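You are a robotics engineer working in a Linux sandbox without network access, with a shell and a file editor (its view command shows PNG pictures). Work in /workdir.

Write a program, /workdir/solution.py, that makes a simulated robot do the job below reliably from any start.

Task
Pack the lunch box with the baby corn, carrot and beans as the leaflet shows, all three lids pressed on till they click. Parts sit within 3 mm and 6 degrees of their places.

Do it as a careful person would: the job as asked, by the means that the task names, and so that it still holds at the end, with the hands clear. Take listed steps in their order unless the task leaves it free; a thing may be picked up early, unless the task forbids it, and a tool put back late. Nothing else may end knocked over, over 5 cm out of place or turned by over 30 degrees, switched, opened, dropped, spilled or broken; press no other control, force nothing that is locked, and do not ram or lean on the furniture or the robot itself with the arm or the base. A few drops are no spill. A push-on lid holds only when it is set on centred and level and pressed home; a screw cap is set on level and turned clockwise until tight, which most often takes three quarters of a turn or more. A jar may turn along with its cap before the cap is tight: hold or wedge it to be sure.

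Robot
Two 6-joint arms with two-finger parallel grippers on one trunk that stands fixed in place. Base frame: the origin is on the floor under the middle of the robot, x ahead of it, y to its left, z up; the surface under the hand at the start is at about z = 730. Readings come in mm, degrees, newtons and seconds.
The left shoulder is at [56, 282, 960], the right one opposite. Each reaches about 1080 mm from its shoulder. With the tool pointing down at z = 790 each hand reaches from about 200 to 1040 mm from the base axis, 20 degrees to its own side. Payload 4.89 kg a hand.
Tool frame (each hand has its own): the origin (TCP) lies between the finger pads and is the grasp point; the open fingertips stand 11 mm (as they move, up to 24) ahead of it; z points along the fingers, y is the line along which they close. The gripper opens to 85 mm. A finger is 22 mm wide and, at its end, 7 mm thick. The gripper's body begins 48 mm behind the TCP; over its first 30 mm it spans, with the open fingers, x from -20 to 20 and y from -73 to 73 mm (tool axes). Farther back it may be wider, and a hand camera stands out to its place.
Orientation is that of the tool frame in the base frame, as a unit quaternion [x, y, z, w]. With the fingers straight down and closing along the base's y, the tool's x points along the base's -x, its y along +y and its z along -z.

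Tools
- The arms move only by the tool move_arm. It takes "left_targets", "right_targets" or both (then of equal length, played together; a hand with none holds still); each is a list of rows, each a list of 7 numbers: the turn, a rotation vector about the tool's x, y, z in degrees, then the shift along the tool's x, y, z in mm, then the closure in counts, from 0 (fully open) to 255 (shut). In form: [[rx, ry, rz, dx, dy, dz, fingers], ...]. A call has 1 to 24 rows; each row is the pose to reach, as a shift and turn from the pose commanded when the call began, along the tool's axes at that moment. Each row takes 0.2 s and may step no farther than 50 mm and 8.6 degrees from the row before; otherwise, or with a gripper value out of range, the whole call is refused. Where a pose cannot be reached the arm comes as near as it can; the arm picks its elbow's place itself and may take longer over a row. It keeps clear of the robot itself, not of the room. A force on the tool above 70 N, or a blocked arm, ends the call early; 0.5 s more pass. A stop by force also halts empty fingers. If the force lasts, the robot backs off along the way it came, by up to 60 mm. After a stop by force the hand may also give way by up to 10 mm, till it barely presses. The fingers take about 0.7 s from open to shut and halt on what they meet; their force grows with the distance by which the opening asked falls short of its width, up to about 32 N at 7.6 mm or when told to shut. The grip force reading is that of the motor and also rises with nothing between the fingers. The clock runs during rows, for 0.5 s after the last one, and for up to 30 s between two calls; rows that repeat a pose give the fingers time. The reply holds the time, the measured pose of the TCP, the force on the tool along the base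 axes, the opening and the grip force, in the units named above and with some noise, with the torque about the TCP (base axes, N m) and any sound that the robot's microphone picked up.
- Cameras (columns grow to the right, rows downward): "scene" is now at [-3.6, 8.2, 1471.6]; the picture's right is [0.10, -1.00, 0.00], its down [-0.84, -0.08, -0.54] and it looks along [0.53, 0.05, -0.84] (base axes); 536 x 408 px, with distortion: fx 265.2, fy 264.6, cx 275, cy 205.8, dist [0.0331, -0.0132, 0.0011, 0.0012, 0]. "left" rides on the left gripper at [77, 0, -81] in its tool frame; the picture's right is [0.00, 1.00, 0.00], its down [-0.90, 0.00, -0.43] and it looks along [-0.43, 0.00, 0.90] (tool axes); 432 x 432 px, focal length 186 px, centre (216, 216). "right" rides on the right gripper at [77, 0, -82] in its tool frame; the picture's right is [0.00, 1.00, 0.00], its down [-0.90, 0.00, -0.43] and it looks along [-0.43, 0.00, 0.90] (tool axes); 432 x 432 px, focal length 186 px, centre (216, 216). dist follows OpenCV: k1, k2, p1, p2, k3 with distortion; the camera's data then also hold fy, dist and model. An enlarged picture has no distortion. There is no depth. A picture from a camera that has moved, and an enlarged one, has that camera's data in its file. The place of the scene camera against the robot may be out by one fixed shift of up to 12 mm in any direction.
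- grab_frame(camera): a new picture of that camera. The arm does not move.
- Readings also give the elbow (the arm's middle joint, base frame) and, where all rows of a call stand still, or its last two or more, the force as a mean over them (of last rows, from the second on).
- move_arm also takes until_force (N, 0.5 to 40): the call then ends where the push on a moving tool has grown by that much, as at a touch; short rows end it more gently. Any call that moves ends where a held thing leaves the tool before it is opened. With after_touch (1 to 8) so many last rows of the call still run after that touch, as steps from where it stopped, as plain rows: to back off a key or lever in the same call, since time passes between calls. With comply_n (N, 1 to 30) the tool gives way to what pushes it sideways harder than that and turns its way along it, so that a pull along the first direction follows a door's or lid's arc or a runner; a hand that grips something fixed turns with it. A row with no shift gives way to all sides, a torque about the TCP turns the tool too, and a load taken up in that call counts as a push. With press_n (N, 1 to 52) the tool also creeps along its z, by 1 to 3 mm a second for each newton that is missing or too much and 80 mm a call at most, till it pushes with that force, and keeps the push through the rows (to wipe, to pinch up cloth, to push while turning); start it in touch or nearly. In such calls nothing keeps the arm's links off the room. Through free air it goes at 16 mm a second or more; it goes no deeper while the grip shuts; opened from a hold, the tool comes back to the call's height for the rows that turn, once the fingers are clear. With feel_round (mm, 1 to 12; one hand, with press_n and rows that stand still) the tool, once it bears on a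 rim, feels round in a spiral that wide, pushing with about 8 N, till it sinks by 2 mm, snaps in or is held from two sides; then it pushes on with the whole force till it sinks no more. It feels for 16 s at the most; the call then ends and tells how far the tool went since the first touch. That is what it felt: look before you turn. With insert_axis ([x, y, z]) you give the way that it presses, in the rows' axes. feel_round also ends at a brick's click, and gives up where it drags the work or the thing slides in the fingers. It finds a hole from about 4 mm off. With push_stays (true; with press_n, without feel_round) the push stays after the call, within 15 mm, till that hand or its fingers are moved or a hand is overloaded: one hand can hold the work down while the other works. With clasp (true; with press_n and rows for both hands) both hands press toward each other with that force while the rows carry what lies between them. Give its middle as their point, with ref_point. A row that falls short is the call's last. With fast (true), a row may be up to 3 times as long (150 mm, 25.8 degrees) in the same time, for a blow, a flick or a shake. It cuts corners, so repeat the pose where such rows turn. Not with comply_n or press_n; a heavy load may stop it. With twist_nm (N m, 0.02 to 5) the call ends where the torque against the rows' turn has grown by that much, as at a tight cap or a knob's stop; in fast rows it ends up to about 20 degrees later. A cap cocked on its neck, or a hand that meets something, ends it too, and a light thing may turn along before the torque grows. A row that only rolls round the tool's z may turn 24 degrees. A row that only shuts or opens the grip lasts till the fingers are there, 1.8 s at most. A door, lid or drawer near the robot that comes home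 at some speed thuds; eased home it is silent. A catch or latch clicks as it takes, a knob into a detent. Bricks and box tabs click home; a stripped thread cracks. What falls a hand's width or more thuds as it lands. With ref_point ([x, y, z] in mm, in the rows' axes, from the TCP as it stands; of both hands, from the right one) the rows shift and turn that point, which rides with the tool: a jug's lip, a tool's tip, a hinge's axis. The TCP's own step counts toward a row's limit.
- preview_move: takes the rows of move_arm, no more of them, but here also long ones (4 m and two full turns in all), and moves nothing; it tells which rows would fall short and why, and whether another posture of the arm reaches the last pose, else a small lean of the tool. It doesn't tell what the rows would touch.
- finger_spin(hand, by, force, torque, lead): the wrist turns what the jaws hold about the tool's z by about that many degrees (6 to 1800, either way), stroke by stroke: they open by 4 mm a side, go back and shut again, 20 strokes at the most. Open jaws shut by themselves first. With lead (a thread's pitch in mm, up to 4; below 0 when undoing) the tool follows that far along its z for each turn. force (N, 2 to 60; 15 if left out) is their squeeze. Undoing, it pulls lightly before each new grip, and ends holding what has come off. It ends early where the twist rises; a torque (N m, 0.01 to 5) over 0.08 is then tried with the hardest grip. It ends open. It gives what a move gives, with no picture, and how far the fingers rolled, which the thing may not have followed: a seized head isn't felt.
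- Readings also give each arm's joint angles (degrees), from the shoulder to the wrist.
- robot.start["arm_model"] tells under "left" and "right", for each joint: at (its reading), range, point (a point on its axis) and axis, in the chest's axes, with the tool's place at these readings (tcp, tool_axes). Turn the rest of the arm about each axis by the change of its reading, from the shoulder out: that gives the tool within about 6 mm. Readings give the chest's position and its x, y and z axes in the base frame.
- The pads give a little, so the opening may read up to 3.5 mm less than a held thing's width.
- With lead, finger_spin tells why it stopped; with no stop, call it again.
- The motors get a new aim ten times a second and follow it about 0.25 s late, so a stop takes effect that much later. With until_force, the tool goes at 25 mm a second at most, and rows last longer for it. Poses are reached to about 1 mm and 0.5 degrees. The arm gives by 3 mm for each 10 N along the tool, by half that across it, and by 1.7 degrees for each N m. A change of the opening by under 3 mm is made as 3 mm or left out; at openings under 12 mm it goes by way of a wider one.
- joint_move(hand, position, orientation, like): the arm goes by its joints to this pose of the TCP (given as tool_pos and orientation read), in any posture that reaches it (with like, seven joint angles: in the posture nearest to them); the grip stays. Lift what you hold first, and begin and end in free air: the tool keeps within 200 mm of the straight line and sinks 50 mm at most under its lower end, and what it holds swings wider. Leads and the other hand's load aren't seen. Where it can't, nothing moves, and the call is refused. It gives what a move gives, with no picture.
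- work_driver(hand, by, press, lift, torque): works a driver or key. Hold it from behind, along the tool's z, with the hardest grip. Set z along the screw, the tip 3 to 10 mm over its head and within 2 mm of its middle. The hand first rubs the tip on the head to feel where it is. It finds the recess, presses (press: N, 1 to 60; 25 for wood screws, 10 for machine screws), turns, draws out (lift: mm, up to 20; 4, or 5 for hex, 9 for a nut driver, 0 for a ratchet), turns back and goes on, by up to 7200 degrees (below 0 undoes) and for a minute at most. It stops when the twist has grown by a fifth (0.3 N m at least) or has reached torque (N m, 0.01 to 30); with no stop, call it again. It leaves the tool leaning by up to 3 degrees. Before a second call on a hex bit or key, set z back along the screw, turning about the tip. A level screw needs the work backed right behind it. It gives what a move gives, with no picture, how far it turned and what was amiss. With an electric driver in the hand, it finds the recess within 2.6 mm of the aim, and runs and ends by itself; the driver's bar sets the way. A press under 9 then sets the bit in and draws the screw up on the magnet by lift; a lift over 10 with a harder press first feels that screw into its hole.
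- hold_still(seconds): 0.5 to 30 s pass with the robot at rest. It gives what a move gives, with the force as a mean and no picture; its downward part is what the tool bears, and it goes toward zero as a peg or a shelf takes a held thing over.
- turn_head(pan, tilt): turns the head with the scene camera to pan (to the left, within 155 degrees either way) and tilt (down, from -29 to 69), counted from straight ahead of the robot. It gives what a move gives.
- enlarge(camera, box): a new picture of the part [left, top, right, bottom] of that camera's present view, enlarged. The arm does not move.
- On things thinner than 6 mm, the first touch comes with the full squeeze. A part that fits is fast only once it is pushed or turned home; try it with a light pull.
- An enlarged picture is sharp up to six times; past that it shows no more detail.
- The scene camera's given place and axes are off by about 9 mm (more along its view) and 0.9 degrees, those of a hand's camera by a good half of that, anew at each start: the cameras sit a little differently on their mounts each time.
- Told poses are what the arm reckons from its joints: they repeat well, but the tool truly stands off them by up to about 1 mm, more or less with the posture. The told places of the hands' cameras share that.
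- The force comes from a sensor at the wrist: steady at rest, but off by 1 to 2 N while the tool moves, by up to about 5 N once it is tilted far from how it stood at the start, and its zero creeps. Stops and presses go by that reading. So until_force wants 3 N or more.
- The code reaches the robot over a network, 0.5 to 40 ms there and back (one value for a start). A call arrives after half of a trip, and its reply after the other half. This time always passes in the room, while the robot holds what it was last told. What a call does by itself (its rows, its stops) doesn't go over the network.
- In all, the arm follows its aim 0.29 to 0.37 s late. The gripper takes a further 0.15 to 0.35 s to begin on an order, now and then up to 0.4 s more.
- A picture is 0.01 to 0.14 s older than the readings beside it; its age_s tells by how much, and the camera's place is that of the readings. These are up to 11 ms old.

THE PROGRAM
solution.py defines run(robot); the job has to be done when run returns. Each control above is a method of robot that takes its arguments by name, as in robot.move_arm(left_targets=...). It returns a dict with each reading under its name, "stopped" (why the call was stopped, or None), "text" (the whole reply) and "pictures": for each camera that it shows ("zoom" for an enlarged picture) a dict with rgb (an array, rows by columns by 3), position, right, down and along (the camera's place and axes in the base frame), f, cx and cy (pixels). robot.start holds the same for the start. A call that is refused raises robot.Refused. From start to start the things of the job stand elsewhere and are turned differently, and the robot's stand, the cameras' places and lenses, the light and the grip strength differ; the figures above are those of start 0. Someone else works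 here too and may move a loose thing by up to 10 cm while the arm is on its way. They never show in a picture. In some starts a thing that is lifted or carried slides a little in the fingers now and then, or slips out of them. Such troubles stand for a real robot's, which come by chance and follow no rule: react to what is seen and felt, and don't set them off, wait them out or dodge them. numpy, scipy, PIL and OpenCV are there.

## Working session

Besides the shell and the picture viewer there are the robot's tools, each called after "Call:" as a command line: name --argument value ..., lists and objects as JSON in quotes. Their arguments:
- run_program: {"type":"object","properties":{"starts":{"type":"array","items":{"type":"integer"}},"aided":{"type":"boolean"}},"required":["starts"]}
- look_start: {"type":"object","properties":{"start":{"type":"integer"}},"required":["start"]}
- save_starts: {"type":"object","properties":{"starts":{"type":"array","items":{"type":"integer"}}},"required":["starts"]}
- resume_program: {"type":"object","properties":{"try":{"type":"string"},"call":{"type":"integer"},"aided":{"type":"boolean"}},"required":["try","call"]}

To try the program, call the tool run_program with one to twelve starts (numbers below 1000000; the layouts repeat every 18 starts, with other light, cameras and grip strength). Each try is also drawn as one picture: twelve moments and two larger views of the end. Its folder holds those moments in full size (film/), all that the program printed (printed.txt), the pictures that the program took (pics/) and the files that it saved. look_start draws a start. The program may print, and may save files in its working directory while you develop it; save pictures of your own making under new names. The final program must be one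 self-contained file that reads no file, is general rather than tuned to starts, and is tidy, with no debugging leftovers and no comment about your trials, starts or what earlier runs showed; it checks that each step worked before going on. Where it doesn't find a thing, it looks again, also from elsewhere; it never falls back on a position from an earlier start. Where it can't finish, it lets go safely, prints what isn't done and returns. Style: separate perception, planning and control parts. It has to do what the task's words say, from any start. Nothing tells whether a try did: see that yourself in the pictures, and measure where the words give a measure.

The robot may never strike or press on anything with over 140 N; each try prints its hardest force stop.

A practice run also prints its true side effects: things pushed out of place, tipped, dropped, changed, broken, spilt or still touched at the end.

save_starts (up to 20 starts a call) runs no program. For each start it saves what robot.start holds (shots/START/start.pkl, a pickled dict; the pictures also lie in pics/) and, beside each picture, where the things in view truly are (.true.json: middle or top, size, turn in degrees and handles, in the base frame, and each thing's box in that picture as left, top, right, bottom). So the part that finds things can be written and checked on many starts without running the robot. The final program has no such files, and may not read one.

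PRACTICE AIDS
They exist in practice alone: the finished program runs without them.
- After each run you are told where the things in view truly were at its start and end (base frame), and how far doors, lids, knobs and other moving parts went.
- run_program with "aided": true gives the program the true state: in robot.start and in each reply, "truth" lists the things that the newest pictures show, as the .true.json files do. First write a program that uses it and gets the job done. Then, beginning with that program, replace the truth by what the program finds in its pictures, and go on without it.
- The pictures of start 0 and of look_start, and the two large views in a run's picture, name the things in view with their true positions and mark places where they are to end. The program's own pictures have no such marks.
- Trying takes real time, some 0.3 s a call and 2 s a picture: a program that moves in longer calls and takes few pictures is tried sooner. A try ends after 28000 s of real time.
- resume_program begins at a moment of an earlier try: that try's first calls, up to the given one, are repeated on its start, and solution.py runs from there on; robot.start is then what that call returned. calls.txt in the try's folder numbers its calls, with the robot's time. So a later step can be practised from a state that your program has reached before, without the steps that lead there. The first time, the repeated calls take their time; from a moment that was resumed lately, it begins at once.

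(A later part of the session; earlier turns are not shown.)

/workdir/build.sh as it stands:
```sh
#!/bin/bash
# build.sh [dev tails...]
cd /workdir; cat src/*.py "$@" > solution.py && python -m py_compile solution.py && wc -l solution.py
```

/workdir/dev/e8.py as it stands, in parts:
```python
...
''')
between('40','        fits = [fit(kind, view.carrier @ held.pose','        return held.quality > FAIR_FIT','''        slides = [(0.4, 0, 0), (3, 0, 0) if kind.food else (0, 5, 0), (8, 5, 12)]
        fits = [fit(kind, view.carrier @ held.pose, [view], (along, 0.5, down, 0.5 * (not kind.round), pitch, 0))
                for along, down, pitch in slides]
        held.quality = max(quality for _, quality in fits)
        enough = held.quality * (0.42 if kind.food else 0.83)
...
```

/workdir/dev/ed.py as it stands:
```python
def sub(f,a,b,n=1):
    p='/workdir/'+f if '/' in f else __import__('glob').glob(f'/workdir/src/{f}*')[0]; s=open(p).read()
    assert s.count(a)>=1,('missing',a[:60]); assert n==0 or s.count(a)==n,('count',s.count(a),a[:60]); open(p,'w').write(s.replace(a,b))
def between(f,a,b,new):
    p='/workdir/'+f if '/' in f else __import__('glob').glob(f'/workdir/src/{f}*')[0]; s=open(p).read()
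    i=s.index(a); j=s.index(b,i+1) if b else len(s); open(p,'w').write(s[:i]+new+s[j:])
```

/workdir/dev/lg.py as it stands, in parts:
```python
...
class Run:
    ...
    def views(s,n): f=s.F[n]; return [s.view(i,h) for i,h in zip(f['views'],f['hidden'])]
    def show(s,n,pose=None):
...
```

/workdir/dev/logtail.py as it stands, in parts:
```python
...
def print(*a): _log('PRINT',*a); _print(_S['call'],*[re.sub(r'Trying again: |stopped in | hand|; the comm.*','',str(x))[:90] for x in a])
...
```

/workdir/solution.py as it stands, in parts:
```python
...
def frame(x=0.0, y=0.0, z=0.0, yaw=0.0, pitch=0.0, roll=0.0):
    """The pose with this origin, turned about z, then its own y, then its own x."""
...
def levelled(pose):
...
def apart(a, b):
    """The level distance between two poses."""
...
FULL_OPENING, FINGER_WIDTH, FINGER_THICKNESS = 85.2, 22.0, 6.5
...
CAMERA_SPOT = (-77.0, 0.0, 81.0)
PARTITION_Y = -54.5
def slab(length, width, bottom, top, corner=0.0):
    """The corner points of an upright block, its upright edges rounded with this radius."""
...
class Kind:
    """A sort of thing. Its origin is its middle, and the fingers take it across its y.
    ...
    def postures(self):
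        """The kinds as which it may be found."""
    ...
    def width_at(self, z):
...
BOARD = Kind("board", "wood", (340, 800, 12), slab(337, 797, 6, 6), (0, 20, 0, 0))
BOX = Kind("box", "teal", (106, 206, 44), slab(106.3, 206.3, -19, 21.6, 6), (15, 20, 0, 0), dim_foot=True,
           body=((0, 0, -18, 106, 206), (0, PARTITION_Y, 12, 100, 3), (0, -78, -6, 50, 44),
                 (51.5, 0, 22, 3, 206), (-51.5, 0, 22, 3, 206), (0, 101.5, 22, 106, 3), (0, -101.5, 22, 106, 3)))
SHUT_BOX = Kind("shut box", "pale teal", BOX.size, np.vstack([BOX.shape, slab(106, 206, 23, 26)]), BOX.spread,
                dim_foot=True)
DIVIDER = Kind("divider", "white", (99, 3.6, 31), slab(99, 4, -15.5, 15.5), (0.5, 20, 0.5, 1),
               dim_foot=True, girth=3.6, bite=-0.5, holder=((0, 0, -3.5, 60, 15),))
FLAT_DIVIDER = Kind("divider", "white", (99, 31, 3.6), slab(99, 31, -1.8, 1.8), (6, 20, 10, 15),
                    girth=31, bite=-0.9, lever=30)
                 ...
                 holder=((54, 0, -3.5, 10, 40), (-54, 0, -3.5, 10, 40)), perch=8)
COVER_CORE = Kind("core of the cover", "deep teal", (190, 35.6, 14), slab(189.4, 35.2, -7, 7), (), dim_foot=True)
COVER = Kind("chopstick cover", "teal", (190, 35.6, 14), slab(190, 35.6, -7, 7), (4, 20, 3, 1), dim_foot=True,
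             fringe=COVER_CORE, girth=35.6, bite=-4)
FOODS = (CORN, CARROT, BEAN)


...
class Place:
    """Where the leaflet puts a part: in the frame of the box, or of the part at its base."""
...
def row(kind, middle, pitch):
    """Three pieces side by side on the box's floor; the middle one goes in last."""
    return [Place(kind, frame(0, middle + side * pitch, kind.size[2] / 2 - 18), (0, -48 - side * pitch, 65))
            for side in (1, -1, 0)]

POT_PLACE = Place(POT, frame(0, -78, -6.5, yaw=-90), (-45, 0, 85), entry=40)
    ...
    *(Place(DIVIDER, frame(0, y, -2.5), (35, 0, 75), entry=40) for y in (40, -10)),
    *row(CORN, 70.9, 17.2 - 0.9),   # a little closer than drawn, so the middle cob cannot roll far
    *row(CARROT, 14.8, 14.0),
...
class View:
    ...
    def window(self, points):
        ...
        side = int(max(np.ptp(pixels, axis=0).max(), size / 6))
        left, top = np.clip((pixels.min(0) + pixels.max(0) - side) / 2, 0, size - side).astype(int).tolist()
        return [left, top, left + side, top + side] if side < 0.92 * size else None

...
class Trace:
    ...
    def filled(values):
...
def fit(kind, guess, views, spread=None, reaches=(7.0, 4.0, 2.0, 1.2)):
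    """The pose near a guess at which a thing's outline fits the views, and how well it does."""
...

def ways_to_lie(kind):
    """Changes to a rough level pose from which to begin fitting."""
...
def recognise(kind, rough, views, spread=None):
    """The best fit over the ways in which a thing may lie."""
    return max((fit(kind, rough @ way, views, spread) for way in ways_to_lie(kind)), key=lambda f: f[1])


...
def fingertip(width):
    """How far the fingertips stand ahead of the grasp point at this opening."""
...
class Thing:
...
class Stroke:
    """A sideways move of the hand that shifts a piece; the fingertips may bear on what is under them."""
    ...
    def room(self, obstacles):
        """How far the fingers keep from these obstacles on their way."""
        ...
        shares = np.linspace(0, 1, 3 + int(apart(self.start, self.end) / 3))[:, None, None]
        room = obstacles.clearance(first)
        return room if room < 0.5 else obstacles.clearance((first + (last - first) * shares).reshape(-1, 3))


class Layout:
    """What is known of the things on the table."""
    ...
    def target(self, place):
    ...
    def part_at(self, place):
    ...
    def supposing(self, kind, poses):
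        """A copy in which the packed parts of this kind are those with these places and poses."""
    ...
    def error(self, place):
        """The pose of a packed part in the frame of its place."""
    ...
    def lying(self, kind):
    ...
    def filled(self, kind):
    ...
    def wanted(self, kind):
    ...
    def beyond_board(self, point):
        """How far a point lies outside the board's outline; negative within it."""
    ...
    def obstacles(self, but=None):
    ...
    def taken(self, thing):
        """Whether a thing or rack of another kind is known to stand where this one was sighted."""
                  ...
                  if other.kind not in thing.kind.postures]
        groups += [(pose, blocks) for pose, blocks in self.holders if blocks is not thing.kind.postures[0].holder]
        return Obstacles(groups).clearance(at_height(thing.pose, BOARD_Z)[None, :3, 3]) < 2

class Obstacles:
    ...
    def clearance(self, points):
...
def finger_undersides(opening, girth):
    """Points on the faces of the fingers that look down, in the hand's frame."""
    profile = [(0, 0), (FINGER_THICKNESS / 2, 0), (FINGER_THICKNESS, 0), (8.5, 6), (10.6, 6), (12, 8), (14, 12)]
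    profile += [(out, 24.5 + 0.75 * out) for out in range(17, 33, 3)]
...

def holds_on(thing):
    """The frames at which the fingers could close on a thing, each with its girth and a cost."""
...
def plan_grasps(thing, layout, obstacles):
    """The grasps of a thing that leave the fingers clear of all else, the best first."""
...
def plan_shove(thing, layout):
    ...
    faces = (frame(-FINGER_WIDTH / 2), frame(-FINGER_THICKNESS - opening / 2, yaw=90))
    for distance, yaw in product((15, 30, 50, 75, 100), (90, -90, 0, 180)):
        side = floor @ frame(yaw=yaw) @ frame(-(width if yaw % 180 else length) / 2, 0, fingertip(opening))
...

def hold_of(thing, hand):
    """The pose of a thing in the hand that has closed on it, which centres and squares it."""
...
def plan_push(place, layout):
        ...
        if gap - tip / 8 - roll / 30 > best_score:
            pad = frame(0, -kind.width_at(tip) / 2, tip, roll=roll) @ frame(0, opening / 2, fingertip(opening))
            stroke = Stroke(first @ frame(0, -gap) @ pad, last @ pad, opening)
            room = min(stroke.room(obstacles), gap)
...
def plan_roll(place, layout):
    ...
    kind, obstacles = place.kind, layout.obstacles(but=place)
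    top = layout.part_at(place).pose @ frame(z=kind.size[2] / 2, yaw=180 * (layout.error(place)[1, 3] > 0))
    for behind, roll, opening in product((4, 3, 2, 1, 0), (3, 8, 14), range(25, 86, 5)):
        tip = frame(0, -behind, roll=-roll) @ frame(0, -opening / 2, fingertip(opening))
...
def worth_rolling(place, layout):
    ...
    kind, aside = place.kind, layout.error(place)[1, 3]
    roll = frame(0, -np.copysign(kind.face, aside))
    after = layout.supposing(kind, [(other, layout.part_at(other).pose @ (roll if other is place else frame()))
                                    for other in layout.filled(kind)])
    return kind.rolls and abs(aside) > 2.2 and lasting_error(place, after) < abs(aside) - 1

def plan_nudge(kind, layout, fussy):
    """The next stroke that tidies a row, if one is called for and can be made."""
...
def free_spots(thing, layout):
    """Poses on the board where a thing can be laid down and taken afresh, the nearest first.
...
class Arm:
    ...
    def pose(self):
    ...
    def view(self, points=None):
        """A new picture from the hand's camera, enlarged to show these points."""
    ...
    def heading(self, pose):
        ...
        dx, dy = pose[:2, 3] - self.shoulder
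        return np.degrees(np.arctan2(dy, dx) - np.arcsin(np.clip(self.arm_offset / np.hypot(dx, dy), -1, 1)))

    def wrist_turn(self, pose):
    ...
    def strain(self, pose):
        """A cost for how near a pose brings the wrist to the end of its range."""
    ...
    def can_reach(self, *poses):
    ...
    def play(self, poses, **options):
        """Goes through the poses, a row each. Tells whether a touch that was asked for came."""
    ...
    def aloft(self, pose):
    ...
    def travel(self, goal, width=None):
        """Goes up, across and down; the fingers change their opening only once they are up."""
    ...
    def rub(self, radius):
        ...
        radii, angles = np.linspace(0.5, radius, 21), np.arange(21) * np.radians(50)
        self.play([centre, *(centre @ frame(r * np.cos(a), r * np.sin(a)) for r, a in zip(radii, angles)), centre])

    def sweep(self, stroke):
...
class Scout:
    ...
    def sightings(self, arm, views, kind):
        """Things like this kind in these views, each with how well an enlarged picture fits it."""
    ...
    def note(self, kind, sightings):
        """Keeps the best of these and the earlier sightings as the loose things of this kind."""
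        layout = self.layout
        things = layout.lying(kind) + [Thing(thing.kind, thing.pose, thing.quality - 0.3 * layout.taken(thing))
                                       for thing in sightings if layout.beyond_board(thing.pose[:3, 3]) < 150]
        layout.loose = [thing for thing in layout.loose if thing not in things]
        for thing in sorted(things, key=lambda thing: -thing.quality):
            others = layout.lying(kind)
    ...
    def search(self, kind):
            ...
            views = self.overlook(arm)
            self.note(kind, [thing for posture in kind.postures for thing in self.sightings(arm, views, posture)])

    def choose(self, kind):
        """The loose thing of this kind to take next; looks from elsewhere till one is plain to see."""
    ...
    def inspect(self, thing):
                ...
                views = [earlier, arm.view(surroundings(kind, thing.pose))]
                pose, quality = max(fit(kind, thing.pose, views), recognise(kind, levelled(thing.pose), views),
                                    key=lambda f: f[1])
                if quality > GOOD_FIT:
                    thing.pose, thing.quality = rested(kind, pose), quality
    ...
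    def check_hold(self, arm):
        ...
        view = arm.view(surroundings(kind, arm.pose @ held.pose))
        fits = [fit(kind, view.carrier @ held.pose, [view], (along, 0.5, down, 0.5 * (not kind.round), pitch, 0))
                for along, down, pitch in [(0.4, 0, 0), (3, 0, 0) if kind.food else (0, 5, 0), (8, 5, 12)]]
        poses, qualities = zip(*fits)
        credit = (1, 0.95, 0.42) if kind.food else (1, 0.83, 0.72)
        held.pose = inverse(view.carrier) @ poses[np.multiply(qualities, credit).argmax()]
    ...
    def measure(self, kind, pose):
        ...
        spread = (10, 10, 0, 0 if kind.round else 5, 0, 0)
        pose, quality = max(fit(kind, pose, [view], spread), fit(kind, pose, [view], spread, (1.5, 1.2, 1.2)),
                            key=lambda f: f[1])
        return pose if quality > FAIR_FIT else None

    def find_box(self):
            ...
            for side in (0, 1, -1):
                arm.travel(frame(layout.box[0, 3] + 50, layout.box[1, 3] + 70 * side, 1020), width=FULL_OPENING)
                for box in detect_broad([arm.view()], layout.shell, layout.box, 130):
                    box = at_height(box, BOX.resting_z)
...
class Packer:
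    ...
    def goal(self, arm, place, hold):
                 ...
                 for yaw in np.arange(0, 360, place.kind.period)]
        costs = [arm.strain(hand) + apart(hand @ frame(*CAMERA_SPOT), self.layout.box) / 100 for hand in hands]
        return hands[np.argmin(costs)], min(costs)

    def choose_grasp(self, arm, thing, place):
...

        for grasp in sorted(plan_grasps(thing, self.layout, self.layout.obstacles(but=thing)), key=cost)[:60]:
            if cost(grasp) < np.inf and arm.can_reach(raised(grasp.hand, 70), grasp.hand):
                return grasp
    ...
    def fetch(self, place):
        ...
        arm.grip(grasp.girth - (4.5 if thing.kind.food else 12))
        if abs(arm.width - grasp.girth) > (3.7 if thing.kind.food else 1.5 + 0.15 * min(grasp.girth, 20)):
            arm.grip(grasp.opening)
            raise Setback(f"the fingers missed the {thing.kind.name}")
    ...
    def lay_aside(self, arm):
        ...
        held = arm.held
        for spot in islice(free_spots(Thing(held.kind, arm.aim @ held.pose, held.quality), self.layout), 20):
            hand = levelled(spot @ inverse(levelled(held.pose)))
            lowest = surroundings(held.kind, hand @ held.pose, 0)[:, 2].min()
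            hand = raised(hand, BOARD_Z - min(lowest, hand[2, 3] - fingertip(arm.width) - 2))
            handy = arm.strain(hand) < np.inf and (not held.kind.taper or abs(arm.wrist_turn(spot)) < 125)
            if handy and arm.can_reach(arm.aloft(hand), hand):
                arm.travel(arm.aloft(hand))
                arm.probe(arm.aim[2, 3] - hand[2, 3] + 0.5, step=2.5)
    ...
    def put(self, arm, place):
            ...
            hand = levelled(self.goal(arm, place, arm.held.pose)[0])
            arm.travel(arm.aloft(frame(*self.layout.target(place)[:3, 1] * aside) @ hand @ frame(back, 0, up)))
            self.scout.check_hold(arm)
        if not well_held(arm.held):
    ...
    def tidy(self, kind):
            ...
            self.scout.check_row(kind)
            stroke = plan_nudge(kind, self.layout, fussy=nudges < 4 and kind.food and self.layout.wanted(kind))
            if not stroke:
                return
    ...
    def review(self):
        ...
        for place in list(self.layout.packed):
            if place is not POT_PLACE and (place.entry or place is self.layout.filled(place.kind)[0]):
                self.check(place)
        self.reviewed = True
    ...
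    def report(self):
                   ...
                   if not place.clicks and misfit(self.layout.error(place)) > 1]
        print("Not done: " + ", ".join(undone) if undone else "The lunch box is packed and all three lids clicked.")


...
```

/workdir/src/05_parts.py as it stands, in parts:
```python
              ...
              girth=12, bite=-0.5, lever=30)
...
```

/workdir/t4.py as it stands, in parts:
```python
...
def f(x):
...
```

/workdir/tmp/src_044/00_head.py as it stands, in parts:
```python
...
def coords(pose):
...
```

```bash
cd /workdir/dev && cat > e48.py <<'EOF'
from ed import *
between('05','BOX = Kind("box"','DIVIDER = Kind','''BOX = Kind("box", "teal", (106, 206, 44), slab(106.3, 206.3, -19, 21.6, 6), (15, 20, 0, 0),
           dim_foot=True,
           body=((0, 0, -18, 106, 206), (0, PARTITION_Y, 12, 100, 3), (0, -78, -6, 50, 44),
                 (51.5, 0, 22, 3, 206), (-51.5, 0, 22, 3, 206),
                 (0, 101.5, 22, 106, 3), (0, -101.5, 22, 106, 3)))
SHUT_BOX = Kind("shut box", "pale teal", BOX.size, np.vstack([BOX.shape, slab(106, 206, 23, 26)]),
                BOX.spread, dim_foot=True)
''')
between('05','COVER_CORE = Kind','FOODS =','''COVER_CORE = Kind("core of the cover", "deep teal", (190, 35.6, 14), slab(189.4, 35.2, -7, 7), (),
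                  dim_foot=True)
COVER = Kind("chopstick cover", "teal", (190, 35.6, 14), slab(190, 35.6, -7, 7), (4, 20, 3, 1),
             dim_foot=True, fringe=COVER_CORE, girth=35.6, bite=-4)
''')
sub('05','17.2 - 0.9','17.2 - 0.7')
sub('05','''    return [Place(kind, frame(0, middle + side * pitch, kind.size[2] / 2 - 18), (0, -48 - side * pitch, 65))
            for side in (1, -1, 0)]''','''    return [Place(kind, frame(0, middle + aside, kind.size[2] / 2 - 18), (0, -48 - aside, 65))
            for aside in (pitch, -pitch, 0)]''')
sub('10','''        left, top = np.clip((pixels.min(0) + pixels.max(0) - side) / 2, 0, size - side).astype(int).tolist()
''','''        corner = (pixels.min(0) + pixels.max(0) - side) / 2
        left, top = np.clip(corner, 0, size - side).astype(int).tolist()
''')
sub('20','''        room = obstacles.clearance(first)
        return room if room < 0.5 else obstacles.clearance((first + (last - first) * shares).reshape(-1, 3))
''','''        room = obstacles.clearance(first)
        if room < 0.5:
            return room
        return obstacles.clearance((first + (last - first) * shares).reshape(-1, 3))
''')
sub('20','''        groups += [(pose, blocks) for pose, blocks in self.holders if blocks is not thing.kind.postures[0].holder]
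''','''        own_holder = thing.kind.postures[0].holder
        groups += [(pose, blocks) for pose, blocks in self.holders if blocks is not own_holder]
''')
between('20','    profile = [(0, 0), (FINGER','def holds_on','''    profile = [(share * FINGER_THICKNESS, 0) for share in (0, 0.5, 1)]
    profile += [(8.5, 6), (10.6, 6), (12, 8), (14, 12)]
    profile += [(out, 24.5 + 0.75 * out) for out in range(17, 33, 3)]
    xs = np.linspace(-0.5, 0.5, 9) * FINGER_WIDTH
    return np.array([(x, side * (opening / 2 + out), up - fingertip(girth))
                     for x, (out, up), side in product(xs, profile, (1, -1))])


''')
between('20','    for distance, yaw in product((15, 30','def hold_of','''    farthest_out = max(layout.beyond_board(thing.pose[:3, 3]) + 20, -width)
    for distance, yaw in product((15, 30, 50, 75, 100), (90, -90, 0, 180)):
        depth = width if yaw % 180 else length
        side = floor @ frame(yaw=yaw) @ frame(-depth / 2, 0, fingertip(opening))
        way = side[:3, 0] * distance
        moved = Thing(kind, frame(*way) @ thing.pose)
        if layout.beyond_board(moved.pose[:3, 3]) >= farthest_out:
            continue
        if any(obstacles.clearance(core + way * share) <= 0 for share in np.linspace(0.1, 1, 12)):
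            continue
        touches = (side @ frame(0, aside, up) @ face
                   for up, aside, face in product((1, 2.5, 4), (0, 5, -5, 10, -10), faces))
        strokes = (Stroke(frame(*-3 * side[:3, 0]) @ touch, frame(*way) @ touch, opening, kind.thin)
                   for touch in touches)
        stroke = next((stroke for stroke in strokes if stroke.room(obstacles) > 0.8), None)
        grasps = plan_grasps(moved, layout, obstacles) if stroke else []
        if any(grasp.opening > grasp.girth + 6 for grasp in grasps):
            return stroke
    return None


''')
sub('20','''            pad = frame(0, -kind.width_at(tip) / 2, tip, roll=roll) @ frame(0, opening / 2, fingertip(opening))
''','''            contact = frame(0, -kind.width_at(tip) / 2, tip, roll=roll)
            pad = contact @ frame(0, opening / 2, fingertip(opening))
''')
sub('20','''    top = layout.part_at(place).pose @ frame(z=kind.size[2] / 2, yaw=180 * (layout.error(place)[1, 3] > 0))
''','''    toward_place = frame(yaw=180 * (layout.error(place)[1, 3] > 0))
    top = layout.part_at(place).pose @ frame(z=kind.size[2] / 2) @ toward_place
''')
between('20','    roll = frame(0, -np.copysign(kind.face','    return kind.rolls and','''    poses = {other: layout.part_at(other).pose for other in layout.filled(kind)}
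    poses[place] = poses[place] @ frame(0, -np.copysign(kind.face, aside))
    after = layout.supposing(kind, poses.items())
''')
sub('30','''        return np.degrees(np.arctan2(dy, dx) - np.arcsin(np.clip(self.arm_offset / np.hypot(dx, dy), -1, 1)))
''','''        skew = np.arcsin(np.clip(self.arm_offset / np.hypot(dx, dy), -1, 1))
        return np.degrees(np.arctan2(dy, dx) - skew)
''')
sub('30','''        self.play([centre, *(centre @ frame(r * np.cos(a), r * np.sin(a)) for r, a in zip(radii, angles)), centre])
''','''        spiral = [centre @ frame(r * np.cos(a), r * np.sin(a)) for r, a in zip(radii, angles)]
        self.play([centre, *spiral, centre])
''')
between('40','        things = layout.lying(kind) + [Thing(','        layout.loose = [thing for thing in layout.loose if thing not in things]','''        things = layout.lying(kind)
        things += [Thing(thing.kind, thing.pose, thing.quality - 0.3 * layout.taken(thing))
                   for thing in sightings if layout.beyond_board(thing.pose[:3, 3]) < 150]
''')
sub('40','''            self.note(kind, [thing for posture in kind.postures for thing in self.sightings(arm, views, posture)])
''','''            self.note(kind, [thing for posture in kind.postures
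                             for thing in self.sightings(arm, views, posture)])
''')
sub('40','''                pose, quality = max(fit(kind, thing.pose, views), recognise(kind, levelled(thing.pose), views),
                                    key=lambda f: f[1])
''','''                pose, quality = best_fit([fit(kind, thing.pose, views),
                                          recognise(kind, levelled(thing.pose), views)])
''')
sub('40','''        pose, quality = max(fit(kind, pose, [view], spread), fit(kind, pose, [view], spread, (1.5, 1.2, 1.2)),
                            key=lambda f: f[1])
''','''        pose, quality = best_fit([fit(kind, pose, [view], spread),
                                  fit(kind, pose, [view], spread, (1.5, 1.2, 1.2))])
''')
sub('10','''def ways_to_lie(''','''def best_fit(fits):
    return max(fits, key=lambda pose_and_quality: pose_and_quality[1])


def ways_to_lie(''')
sub('10','''    return max((fit(kind, rough @ way, views, spread) for way in ways_to_lie(kind)), key=lambda f: f[1])
''','''    return best_fit(fit(kind, rough @ way, views, spread) for way in ways_to_lie(kind))
''')
between('40','        fits = [fit(kind, view.carrier @ held.pose','        credit = ','''        slides = [(0.4, 0, 0), (3, 0, 0) if kind.food else (0, 5, 0), (8, 5, 12)]
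        spreads = [(along, 0.5, down, 0.5 * (not kind.round), pitch, 0) for along, down, pitch in slides]
        poses, qualities = zip(*(fit(kind, view.carrier @ held.pose, [view], spread) for spread in spreads))
''')
sub('40','''                arm.travel(frame(layout.box[0, 3] + 50, layout.box[1, 3] + 70 * side, 1020), width=FULL_OPENING)
''','''                station = frame(layout.box[0, 3] + 50, layout.box[1, 3] + 70 * side, 1020)
                arm.travel(station, width=FULL_OPENING)
''')
sub('40','''        costs = [arm.strain(hand) + apart(hand @ frame(*CAMERA_SPOT), self.layout.box) / 100 for hand in hands]
''','''        costs = [arm.strain(hand) + apart(hand @ frame(*CAMERA_SPOT), self.layout.box) / 100
                 for hand in hands]
''')
sub('40','''        for grasp in sorted(plan_grasps(thing, self.layout, self.layout.obstacles(but=thing)), key=cost)[:60]:
''','''        grasps = plan_grasps(thing, self.layout, self.layout.obstacles(but=thing))
        for grasp in sorted(grasps, key=cost)[:60]:
''')
sub('40','''        if abs(arm.width - grasp.girth) > (3.7 if thing.kind.food else 1.5 + 0.15 * min(grasp.girth, 20)):
''','''        slack = 3.7 if thing.kind.food else 1.5 + 0.15 * min(grasp.girth, 20)
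        if abs(arm.width - grasp.girth) > slack:
''')
sub('40','''        for spot in islice(free_spots(Thing(held.kind, arm.aim @ held.pose, held.quality), self.layout), 20):
''','''        carried = Thing(held.kind, arm.aim @ held.pose, held.quality)
        for spot in islice(free_spots(carried, self.layout), 20):
''')
sub('40','''            handy = arm.strain(hand) < np.inf and (not held.kind.taper or abs(arm.wrist_turn(spot)) < 125)
            if handy and arm.can_reach(arm.aloft(hand), hand):
''','''            tip_in_reach = not held.kind.taper or abs(arm.wrist_turn(spot)) < 125
            if tip_in_reach and arm.strain(hand) < np.inf and arm.can_reach(arm.aloft(hand), hand):
''')
sub('40','''            arm.travel(arm.aloft(frame(*self.layout.target(place)[:3, 1] * aside) @ hand @ frame(back, 0, up)))
''','''            sideways = frame(*self.layout.target(place)[:3, 1] * aside)
            arm.travel(arm.aloft(sideways @ hand @ frame(back, 0, up)))
''')
sub('40','''            stroke = plan_nudge(kind, self.layout, fussy=nudges < 4 and kind.food and self.layout.wanted(kind))
''','''            more_to_come = kind.food and self.layout.wanted(kind)
            stroke = plan_nudge(kind, self.layout, fussy=nudges < 4 and more_to_come)
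''')
sub('40','''            if place is not POT_PLACE and (place.entry or place is self.layout.filled(place.kind)[0]):
''','''            first_of_kind = place is self.layout.filled(place.kind)[0]
            if place is not POT_PLACE and (place.entry or first_of_kind):
''')
sub('40','''        print("Not done: " + ", ".join(undone) if undone else "The lunch box is packed and all three lids clicked.")
''','''        if undone:
            print("Not done: " + ", ".join(undone))
        else:
            print("The lunch box is packed and all three lids clicked.")
''')
EOF
python e48.py && cd .. && ./build.sh && awk 'length>108{print FNR": "length}' solution.py; python -m pyflakes solution.py 2>&1 | head; cd dev && python t4.py | cut -c1-200 && python reg.py 044_start12 | cut -c1-170
```

```text
1815 solution.py
184: 109
python3.13: No module named pyflakes
divider 0 []
   (array([698.56,  21.08, 767.12,  17.  ,  -0.  ,   0.  ]), array([708.21, -10.47, 767.12,  17.  ,  -0.  ,   0.  ])) 1.0
divider 0 []
   (array([695.  , -35.  , 767.12, 180.  ,  -0.  ,   0.  ]), array([695.  ,  68.  , 767.12, 180.  ,  -0.  ,   0.  ])) 2.4
divider 0 []
   (array([ 731.3 , -105.1 ,  767.16,   90.  ,   -0.  ,    0.  ]), array([731.3 , -87.1 , 767.16,  90.  ,  -0.  ,   0.  ])) 1.1
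divider 0 []
   (array([699.  , -92.16, 767.12, 163.  ,  -0.  ,   0.  ]), array([704.26, -74.95, 767.12, 163.  ,  -0.  ,   0.  ])) 0.5
divider 0 []
   (array([714.19,   6.91, 767.12,  96.5 ,  -0.  ,   0.  ]), array([708.19,  59.57, 767.12,  96.5 ,  -0.  ,   0.  ])) 1.4
divider 132 (array([-30.  ,   0.  , -23.85,   0.  ,  -0.  ,   0.  ]), 43.0)
   None 0.2
divider 0 []
   None 0.3
divider 0 []
   None 0.6
bean 24 (array([-12. ,   0. ,  -9.5, -90. ,  -0. ,   0. ]), 85.2)
   None 1.2
bean 48 (array([ -7.5,   0. ,  -9.5, -90. ,  -0. ,   0. ]), 85.2)
   None 6.1
carrot 60 (array([ -6. ,   0. ,  -9.1, -90. ,  -0. ,   0. ]), 85.2)
   (array([558.  , -24.5 , 767.12, 180.  ,  -0.  ,   0.  ]), array([558.  ,  -6.5 , 767.12, 180.  ,  -0.  ,   0.  ])) 1.1
('baby corn', 'check_hold') 36 q [0.92 0.92] min [0.66 0.66] err [0. 0.] max [0. 0. 0.] []
('baby corn', 'find_row') 64 q [0.92 0.92] min [0.35 0.35] err [0. 0.] max [0. 0. 0.] []
('baby corn', 'inspect') 32 q [0.93 0.93] min [0.69 0.69] err [0. 0.] max [0. 0. 0.] []
('baby corn', 'matches') 16 q [0.98 0.98] min [0.81 0.81] err [0. 0.] max [0. 0. 0.] []
('bean', 'check_hold') 45 q [0.96 0.96] min [0.62 0.62] err [0. 0.] max [0. 0. 0.] []
('bean', 'find_row') 49 q [0.93 0.93] min [0.54 0.54] err [0. 0.] max [0. 0. 0.] []
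('bean', 'inspect') 28 q [0.89 0.89] min [0.59 0.59] err [0. 0.] max [0. 0. 0.] []
('bean', 'matches') 14 q [0.99 0.99] min [0.95 0.95] err [0. 0.] max [0. 0. 0.] []
('board', 'detect_broad') 4 q [0.75 0.75] min [0.68 0.68] err [0. 0.] max [0. 0. 0.] []
('box', 'detect_broad') 8 q [1. 1.] min [1. 1.] err [0. 0.] max [0. 0. 0.] []
('box', 'measure') 310 q [0.99 0.99] min [0.84 0.84] err [0. 0.] max [0. 0. 0.] []
('box lid', 'check_hold') 12 q [0.91 0.91] min [0.81 0.81] err [0. 0.] max [0. 0. 0.] []
('box lid', 'inspect') 8 q [0.98 0.98] min [0.95 0.95] err [0. 0.] max [0. 0. 0.] []
('box lid', 'matches') 4 q [0.98 0.98] min [0.9 0.9] err [0. 0.] max [0. 0. 0.] []
('box lid', 'measure') 48 q [0.97 0.97] min [0.73 0.73] err [0. 0.] max [0. 0. 0.] []
('carrot', 'check_hold') 36 q [0.92 0.96] min [0.84 0.6 ] err [0. 0.] max [0.   0.   1.37] [('21', 441), ('21', 442)]
('carrot', 'find_row') 40 q [0.99 0.99] min [0.88 0.88] err [0. 0.] max [0.   0.   0.02] []
('carrot', 'inspect') 34 q [0.74 0.74] min [0. 0.] err [0. 0.] max [0.   0.   6.56] [('21', 345)]
('carrot', 'matches') 28 q [0.57 0.45] min [0. 0.] err [0. 0.] max [ 0.    0.   11.63] [('21', 280), ('21', 287), ('21', 290), ('21', 293), ('21', 294)]
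('chopstick', 'check_hold') 24 q [1. 1.] min [1. 1.] err [0. 0.] max [0. 0. 0.] []
('chopstick', 'find_row') 12 q [0.95 0.95] min [0.86 0.86] err [0. 0.] max [0. 0. 0.] []
('chopstick', 'inspect') 16 q [1. 1.] min [1. 1.] err [0. 0.] max [0. 0. 0.] []
('chopstick', 'matches') 8 q [1. 1.] min [1. 1.] err [0. 0.] max [0. 0. 0.] []
('chopstick cover', 'check_hold') 12 q [0.99 0.99] min [0.95 0.95] err [0. 0.] max [0. 0. 0.] []
('chopstick cover', 'inspect') 8 q [1. 1.] min [0.99 0.99] err [0. 0.] max [0. 0. 0.] []
('chopstick cover', 'matches') 4 q [1. 1.] min [0.99 0.99] err [0. 0.] max [0. 0. 0.] []
('chopstick cover', 'measure') 8 q [0.88 0.88] min [0.85 0.85] err [0. 0.] max [0. 0. 0.] []
('divider', 'check_hold') 24 q [0.87 0.87] min [0.77 0.77] err [0. 0.] max [0. 0. 0.] []
('divider', 'inspect') 16 q [0.82 0.82] min [0.75 0.75] err [0. 0.] max [0. 0. 0.] []
('divider', 'matches') 8 q [0.83 0.83] min [0.75 0.75] err [0. 0.] max [0. 0. 0.] []
('divider', 'measure') 32 q [0.99 0.99] min [0.86 0.86] err [0. 0.] max [0. 0. 0.] []
('divider_flat', 'matches') 37 q [0.3 0.3] min [0.06 0.06] err [0. 0.] max [0. 0. 0.] []
('sauce pot', 'check_hold') 12 q [0.95 0.95] min [0.9 0.9] err [0. 0.] max [0. 0. 0.] []
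('sauce pot', 'inspect') 8 q [0.95 0.95] min [0.9 0.9] err [0. 0.] max [0. 0. 0.] []
('sauce pot', 'matches') 4 q [0.96 0.96] min [0.9 0.9] err [0. 0.] max [0. 0. 0.] []
('sauce pot', 'measure') 16 q [0.97 0.97] min [0.94 0.94] err [0. 0.] max [0. 0. 0.] []
('sauce pot lid', 'check_hold') 12 q [1. 1.] min [1. 1.] err [0. 0.] max [0. 0. 0.] []
('sauce pot lid', 'inspect') 8 q [1. 1.] min [0.99 0.99] err [0. 0.] max [0. 0. 0.] []
('sauce pot lid', 'matches') 4 q [1. 1.] min [1. 1.] err [0. 0.] max [0. 0. 0.] []
('sauce pot lid', 'measure') 16 q [1. 1.] min [0.99 0.99] err [0. 0.] max [0. 0. 0.] []
('shut box', 'measure') 8 q [0.97 0.97] min [0.88 0.88] err [0. 0.] max [0. 0. 0.] []
```

```bash
cd /workdir/dev && cat > s5.py <<'EOF'
from lg import *
ims=[]
for d in sorted(glob.glob('../runs/044_*')):
    R=Run(d.split('/')[-1]); N=[n for n,f in enumerate(R.F) if f['kind']=='carrot' and 'check_hold' in f['who']]
    for n in N[::3]:
        o=[]
        for m in range(n,n+3):
            f=R.F[m]; p,q=fit(CARROT,f['guess'],R.views(m),*f['args']); o.append((f['q'],q,coords(inverse(f['guess'])@f['pose']),coords(inverse(f['guess'])@p),p))
        cr=np.array((1,.95,.42)); a=np.argmax([x[0] for x in o]*cr); b=np.argmax([x[1] for x in o]*cr)
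        if np.abs(o[a][2]-o[b][3]).max()>.25:
            print(R.d,n,np.array([x[0] for x in o]),np.array([x[1] for x in o]),o[a][2],o[b][3])
            if len(ims)<6: ims+=R.show(n+a)+R.show(n+b,o[b][4])
if ims: montage(ims,len(ims) if len(ims)<5 else 3)
EOF
python s5.py
```

```text
044_start113 230 [0.68 0.66 0.86] [0.59 0.61 0.86] [-0.29  0.75 -0.   -0.2   0.    0.  ] [-0.3   1.    0.    0.15 -0.    0.  ]
044_start118 286 [0.33 0.35 0.93] [0.44 0.48 0.95] [-0.31 -0.36  8.08  0.05 11.58  0.  ] [-0.04  0.22 -0.   -0.01 -0.    0.  ]
044_start121 239 [0.84 0.86 0.84] [1. 1. 1.] [ 0.4  -0.57 -0.   -0.06 -0.   -0.  ] [ 0.44 -0.3  -0.   -0.06  0.   -0.  ]
044_start121 441 [0.87 0.87 0.87] [0.62 0.6  0.92] [-0.39 -1.11  0.    0.12 -0.   -0.  ] [-0.31  0.2   0.   -0.09  0.   -0.  ]
```

View /workdir/tmp/a.png

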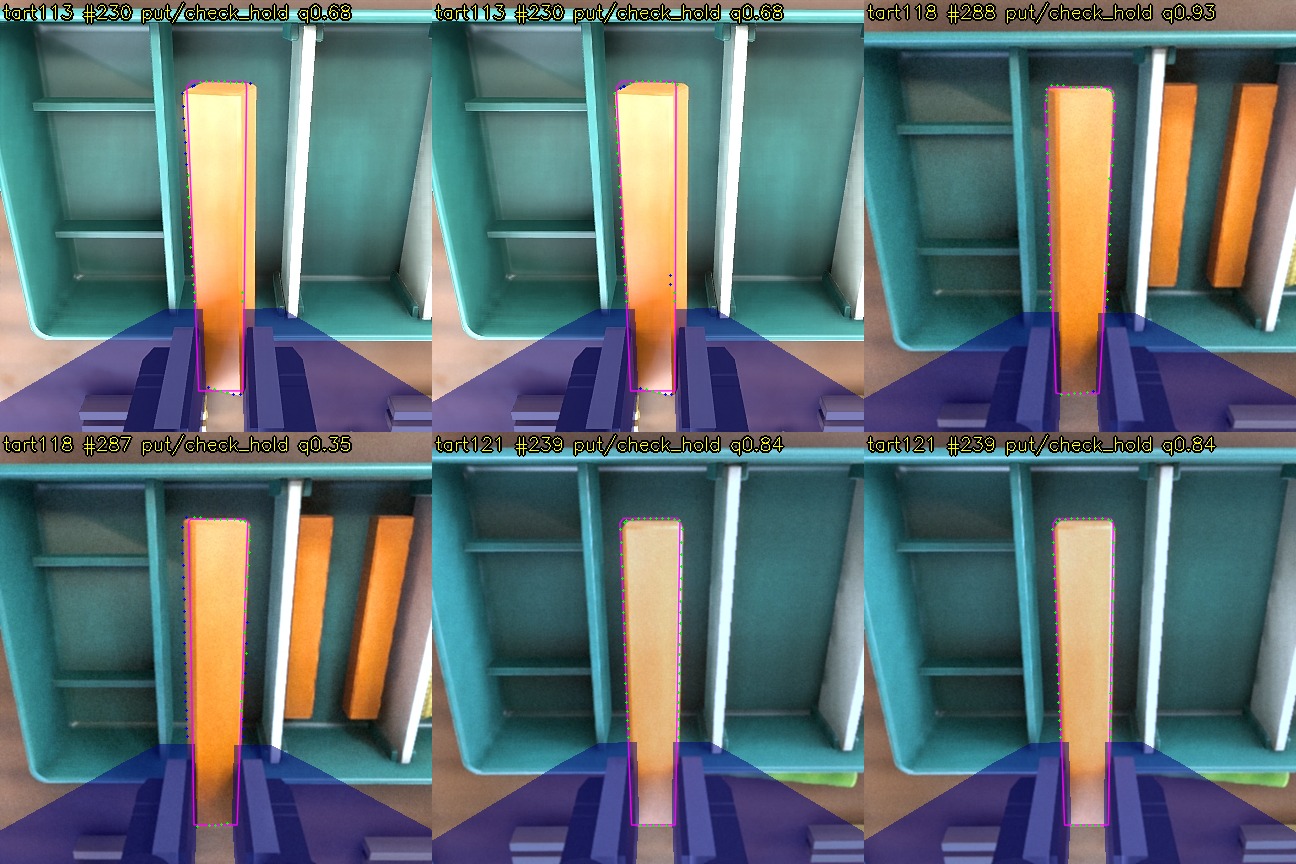

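```bash
cd /workdir && ./build.sh dev/logtail.py && rm -rf tmp/src_045 && cp -r src tmp/src_045 && ls runs | tail -2
```

```text
1892 solution.py
044_start122
044_start123
```

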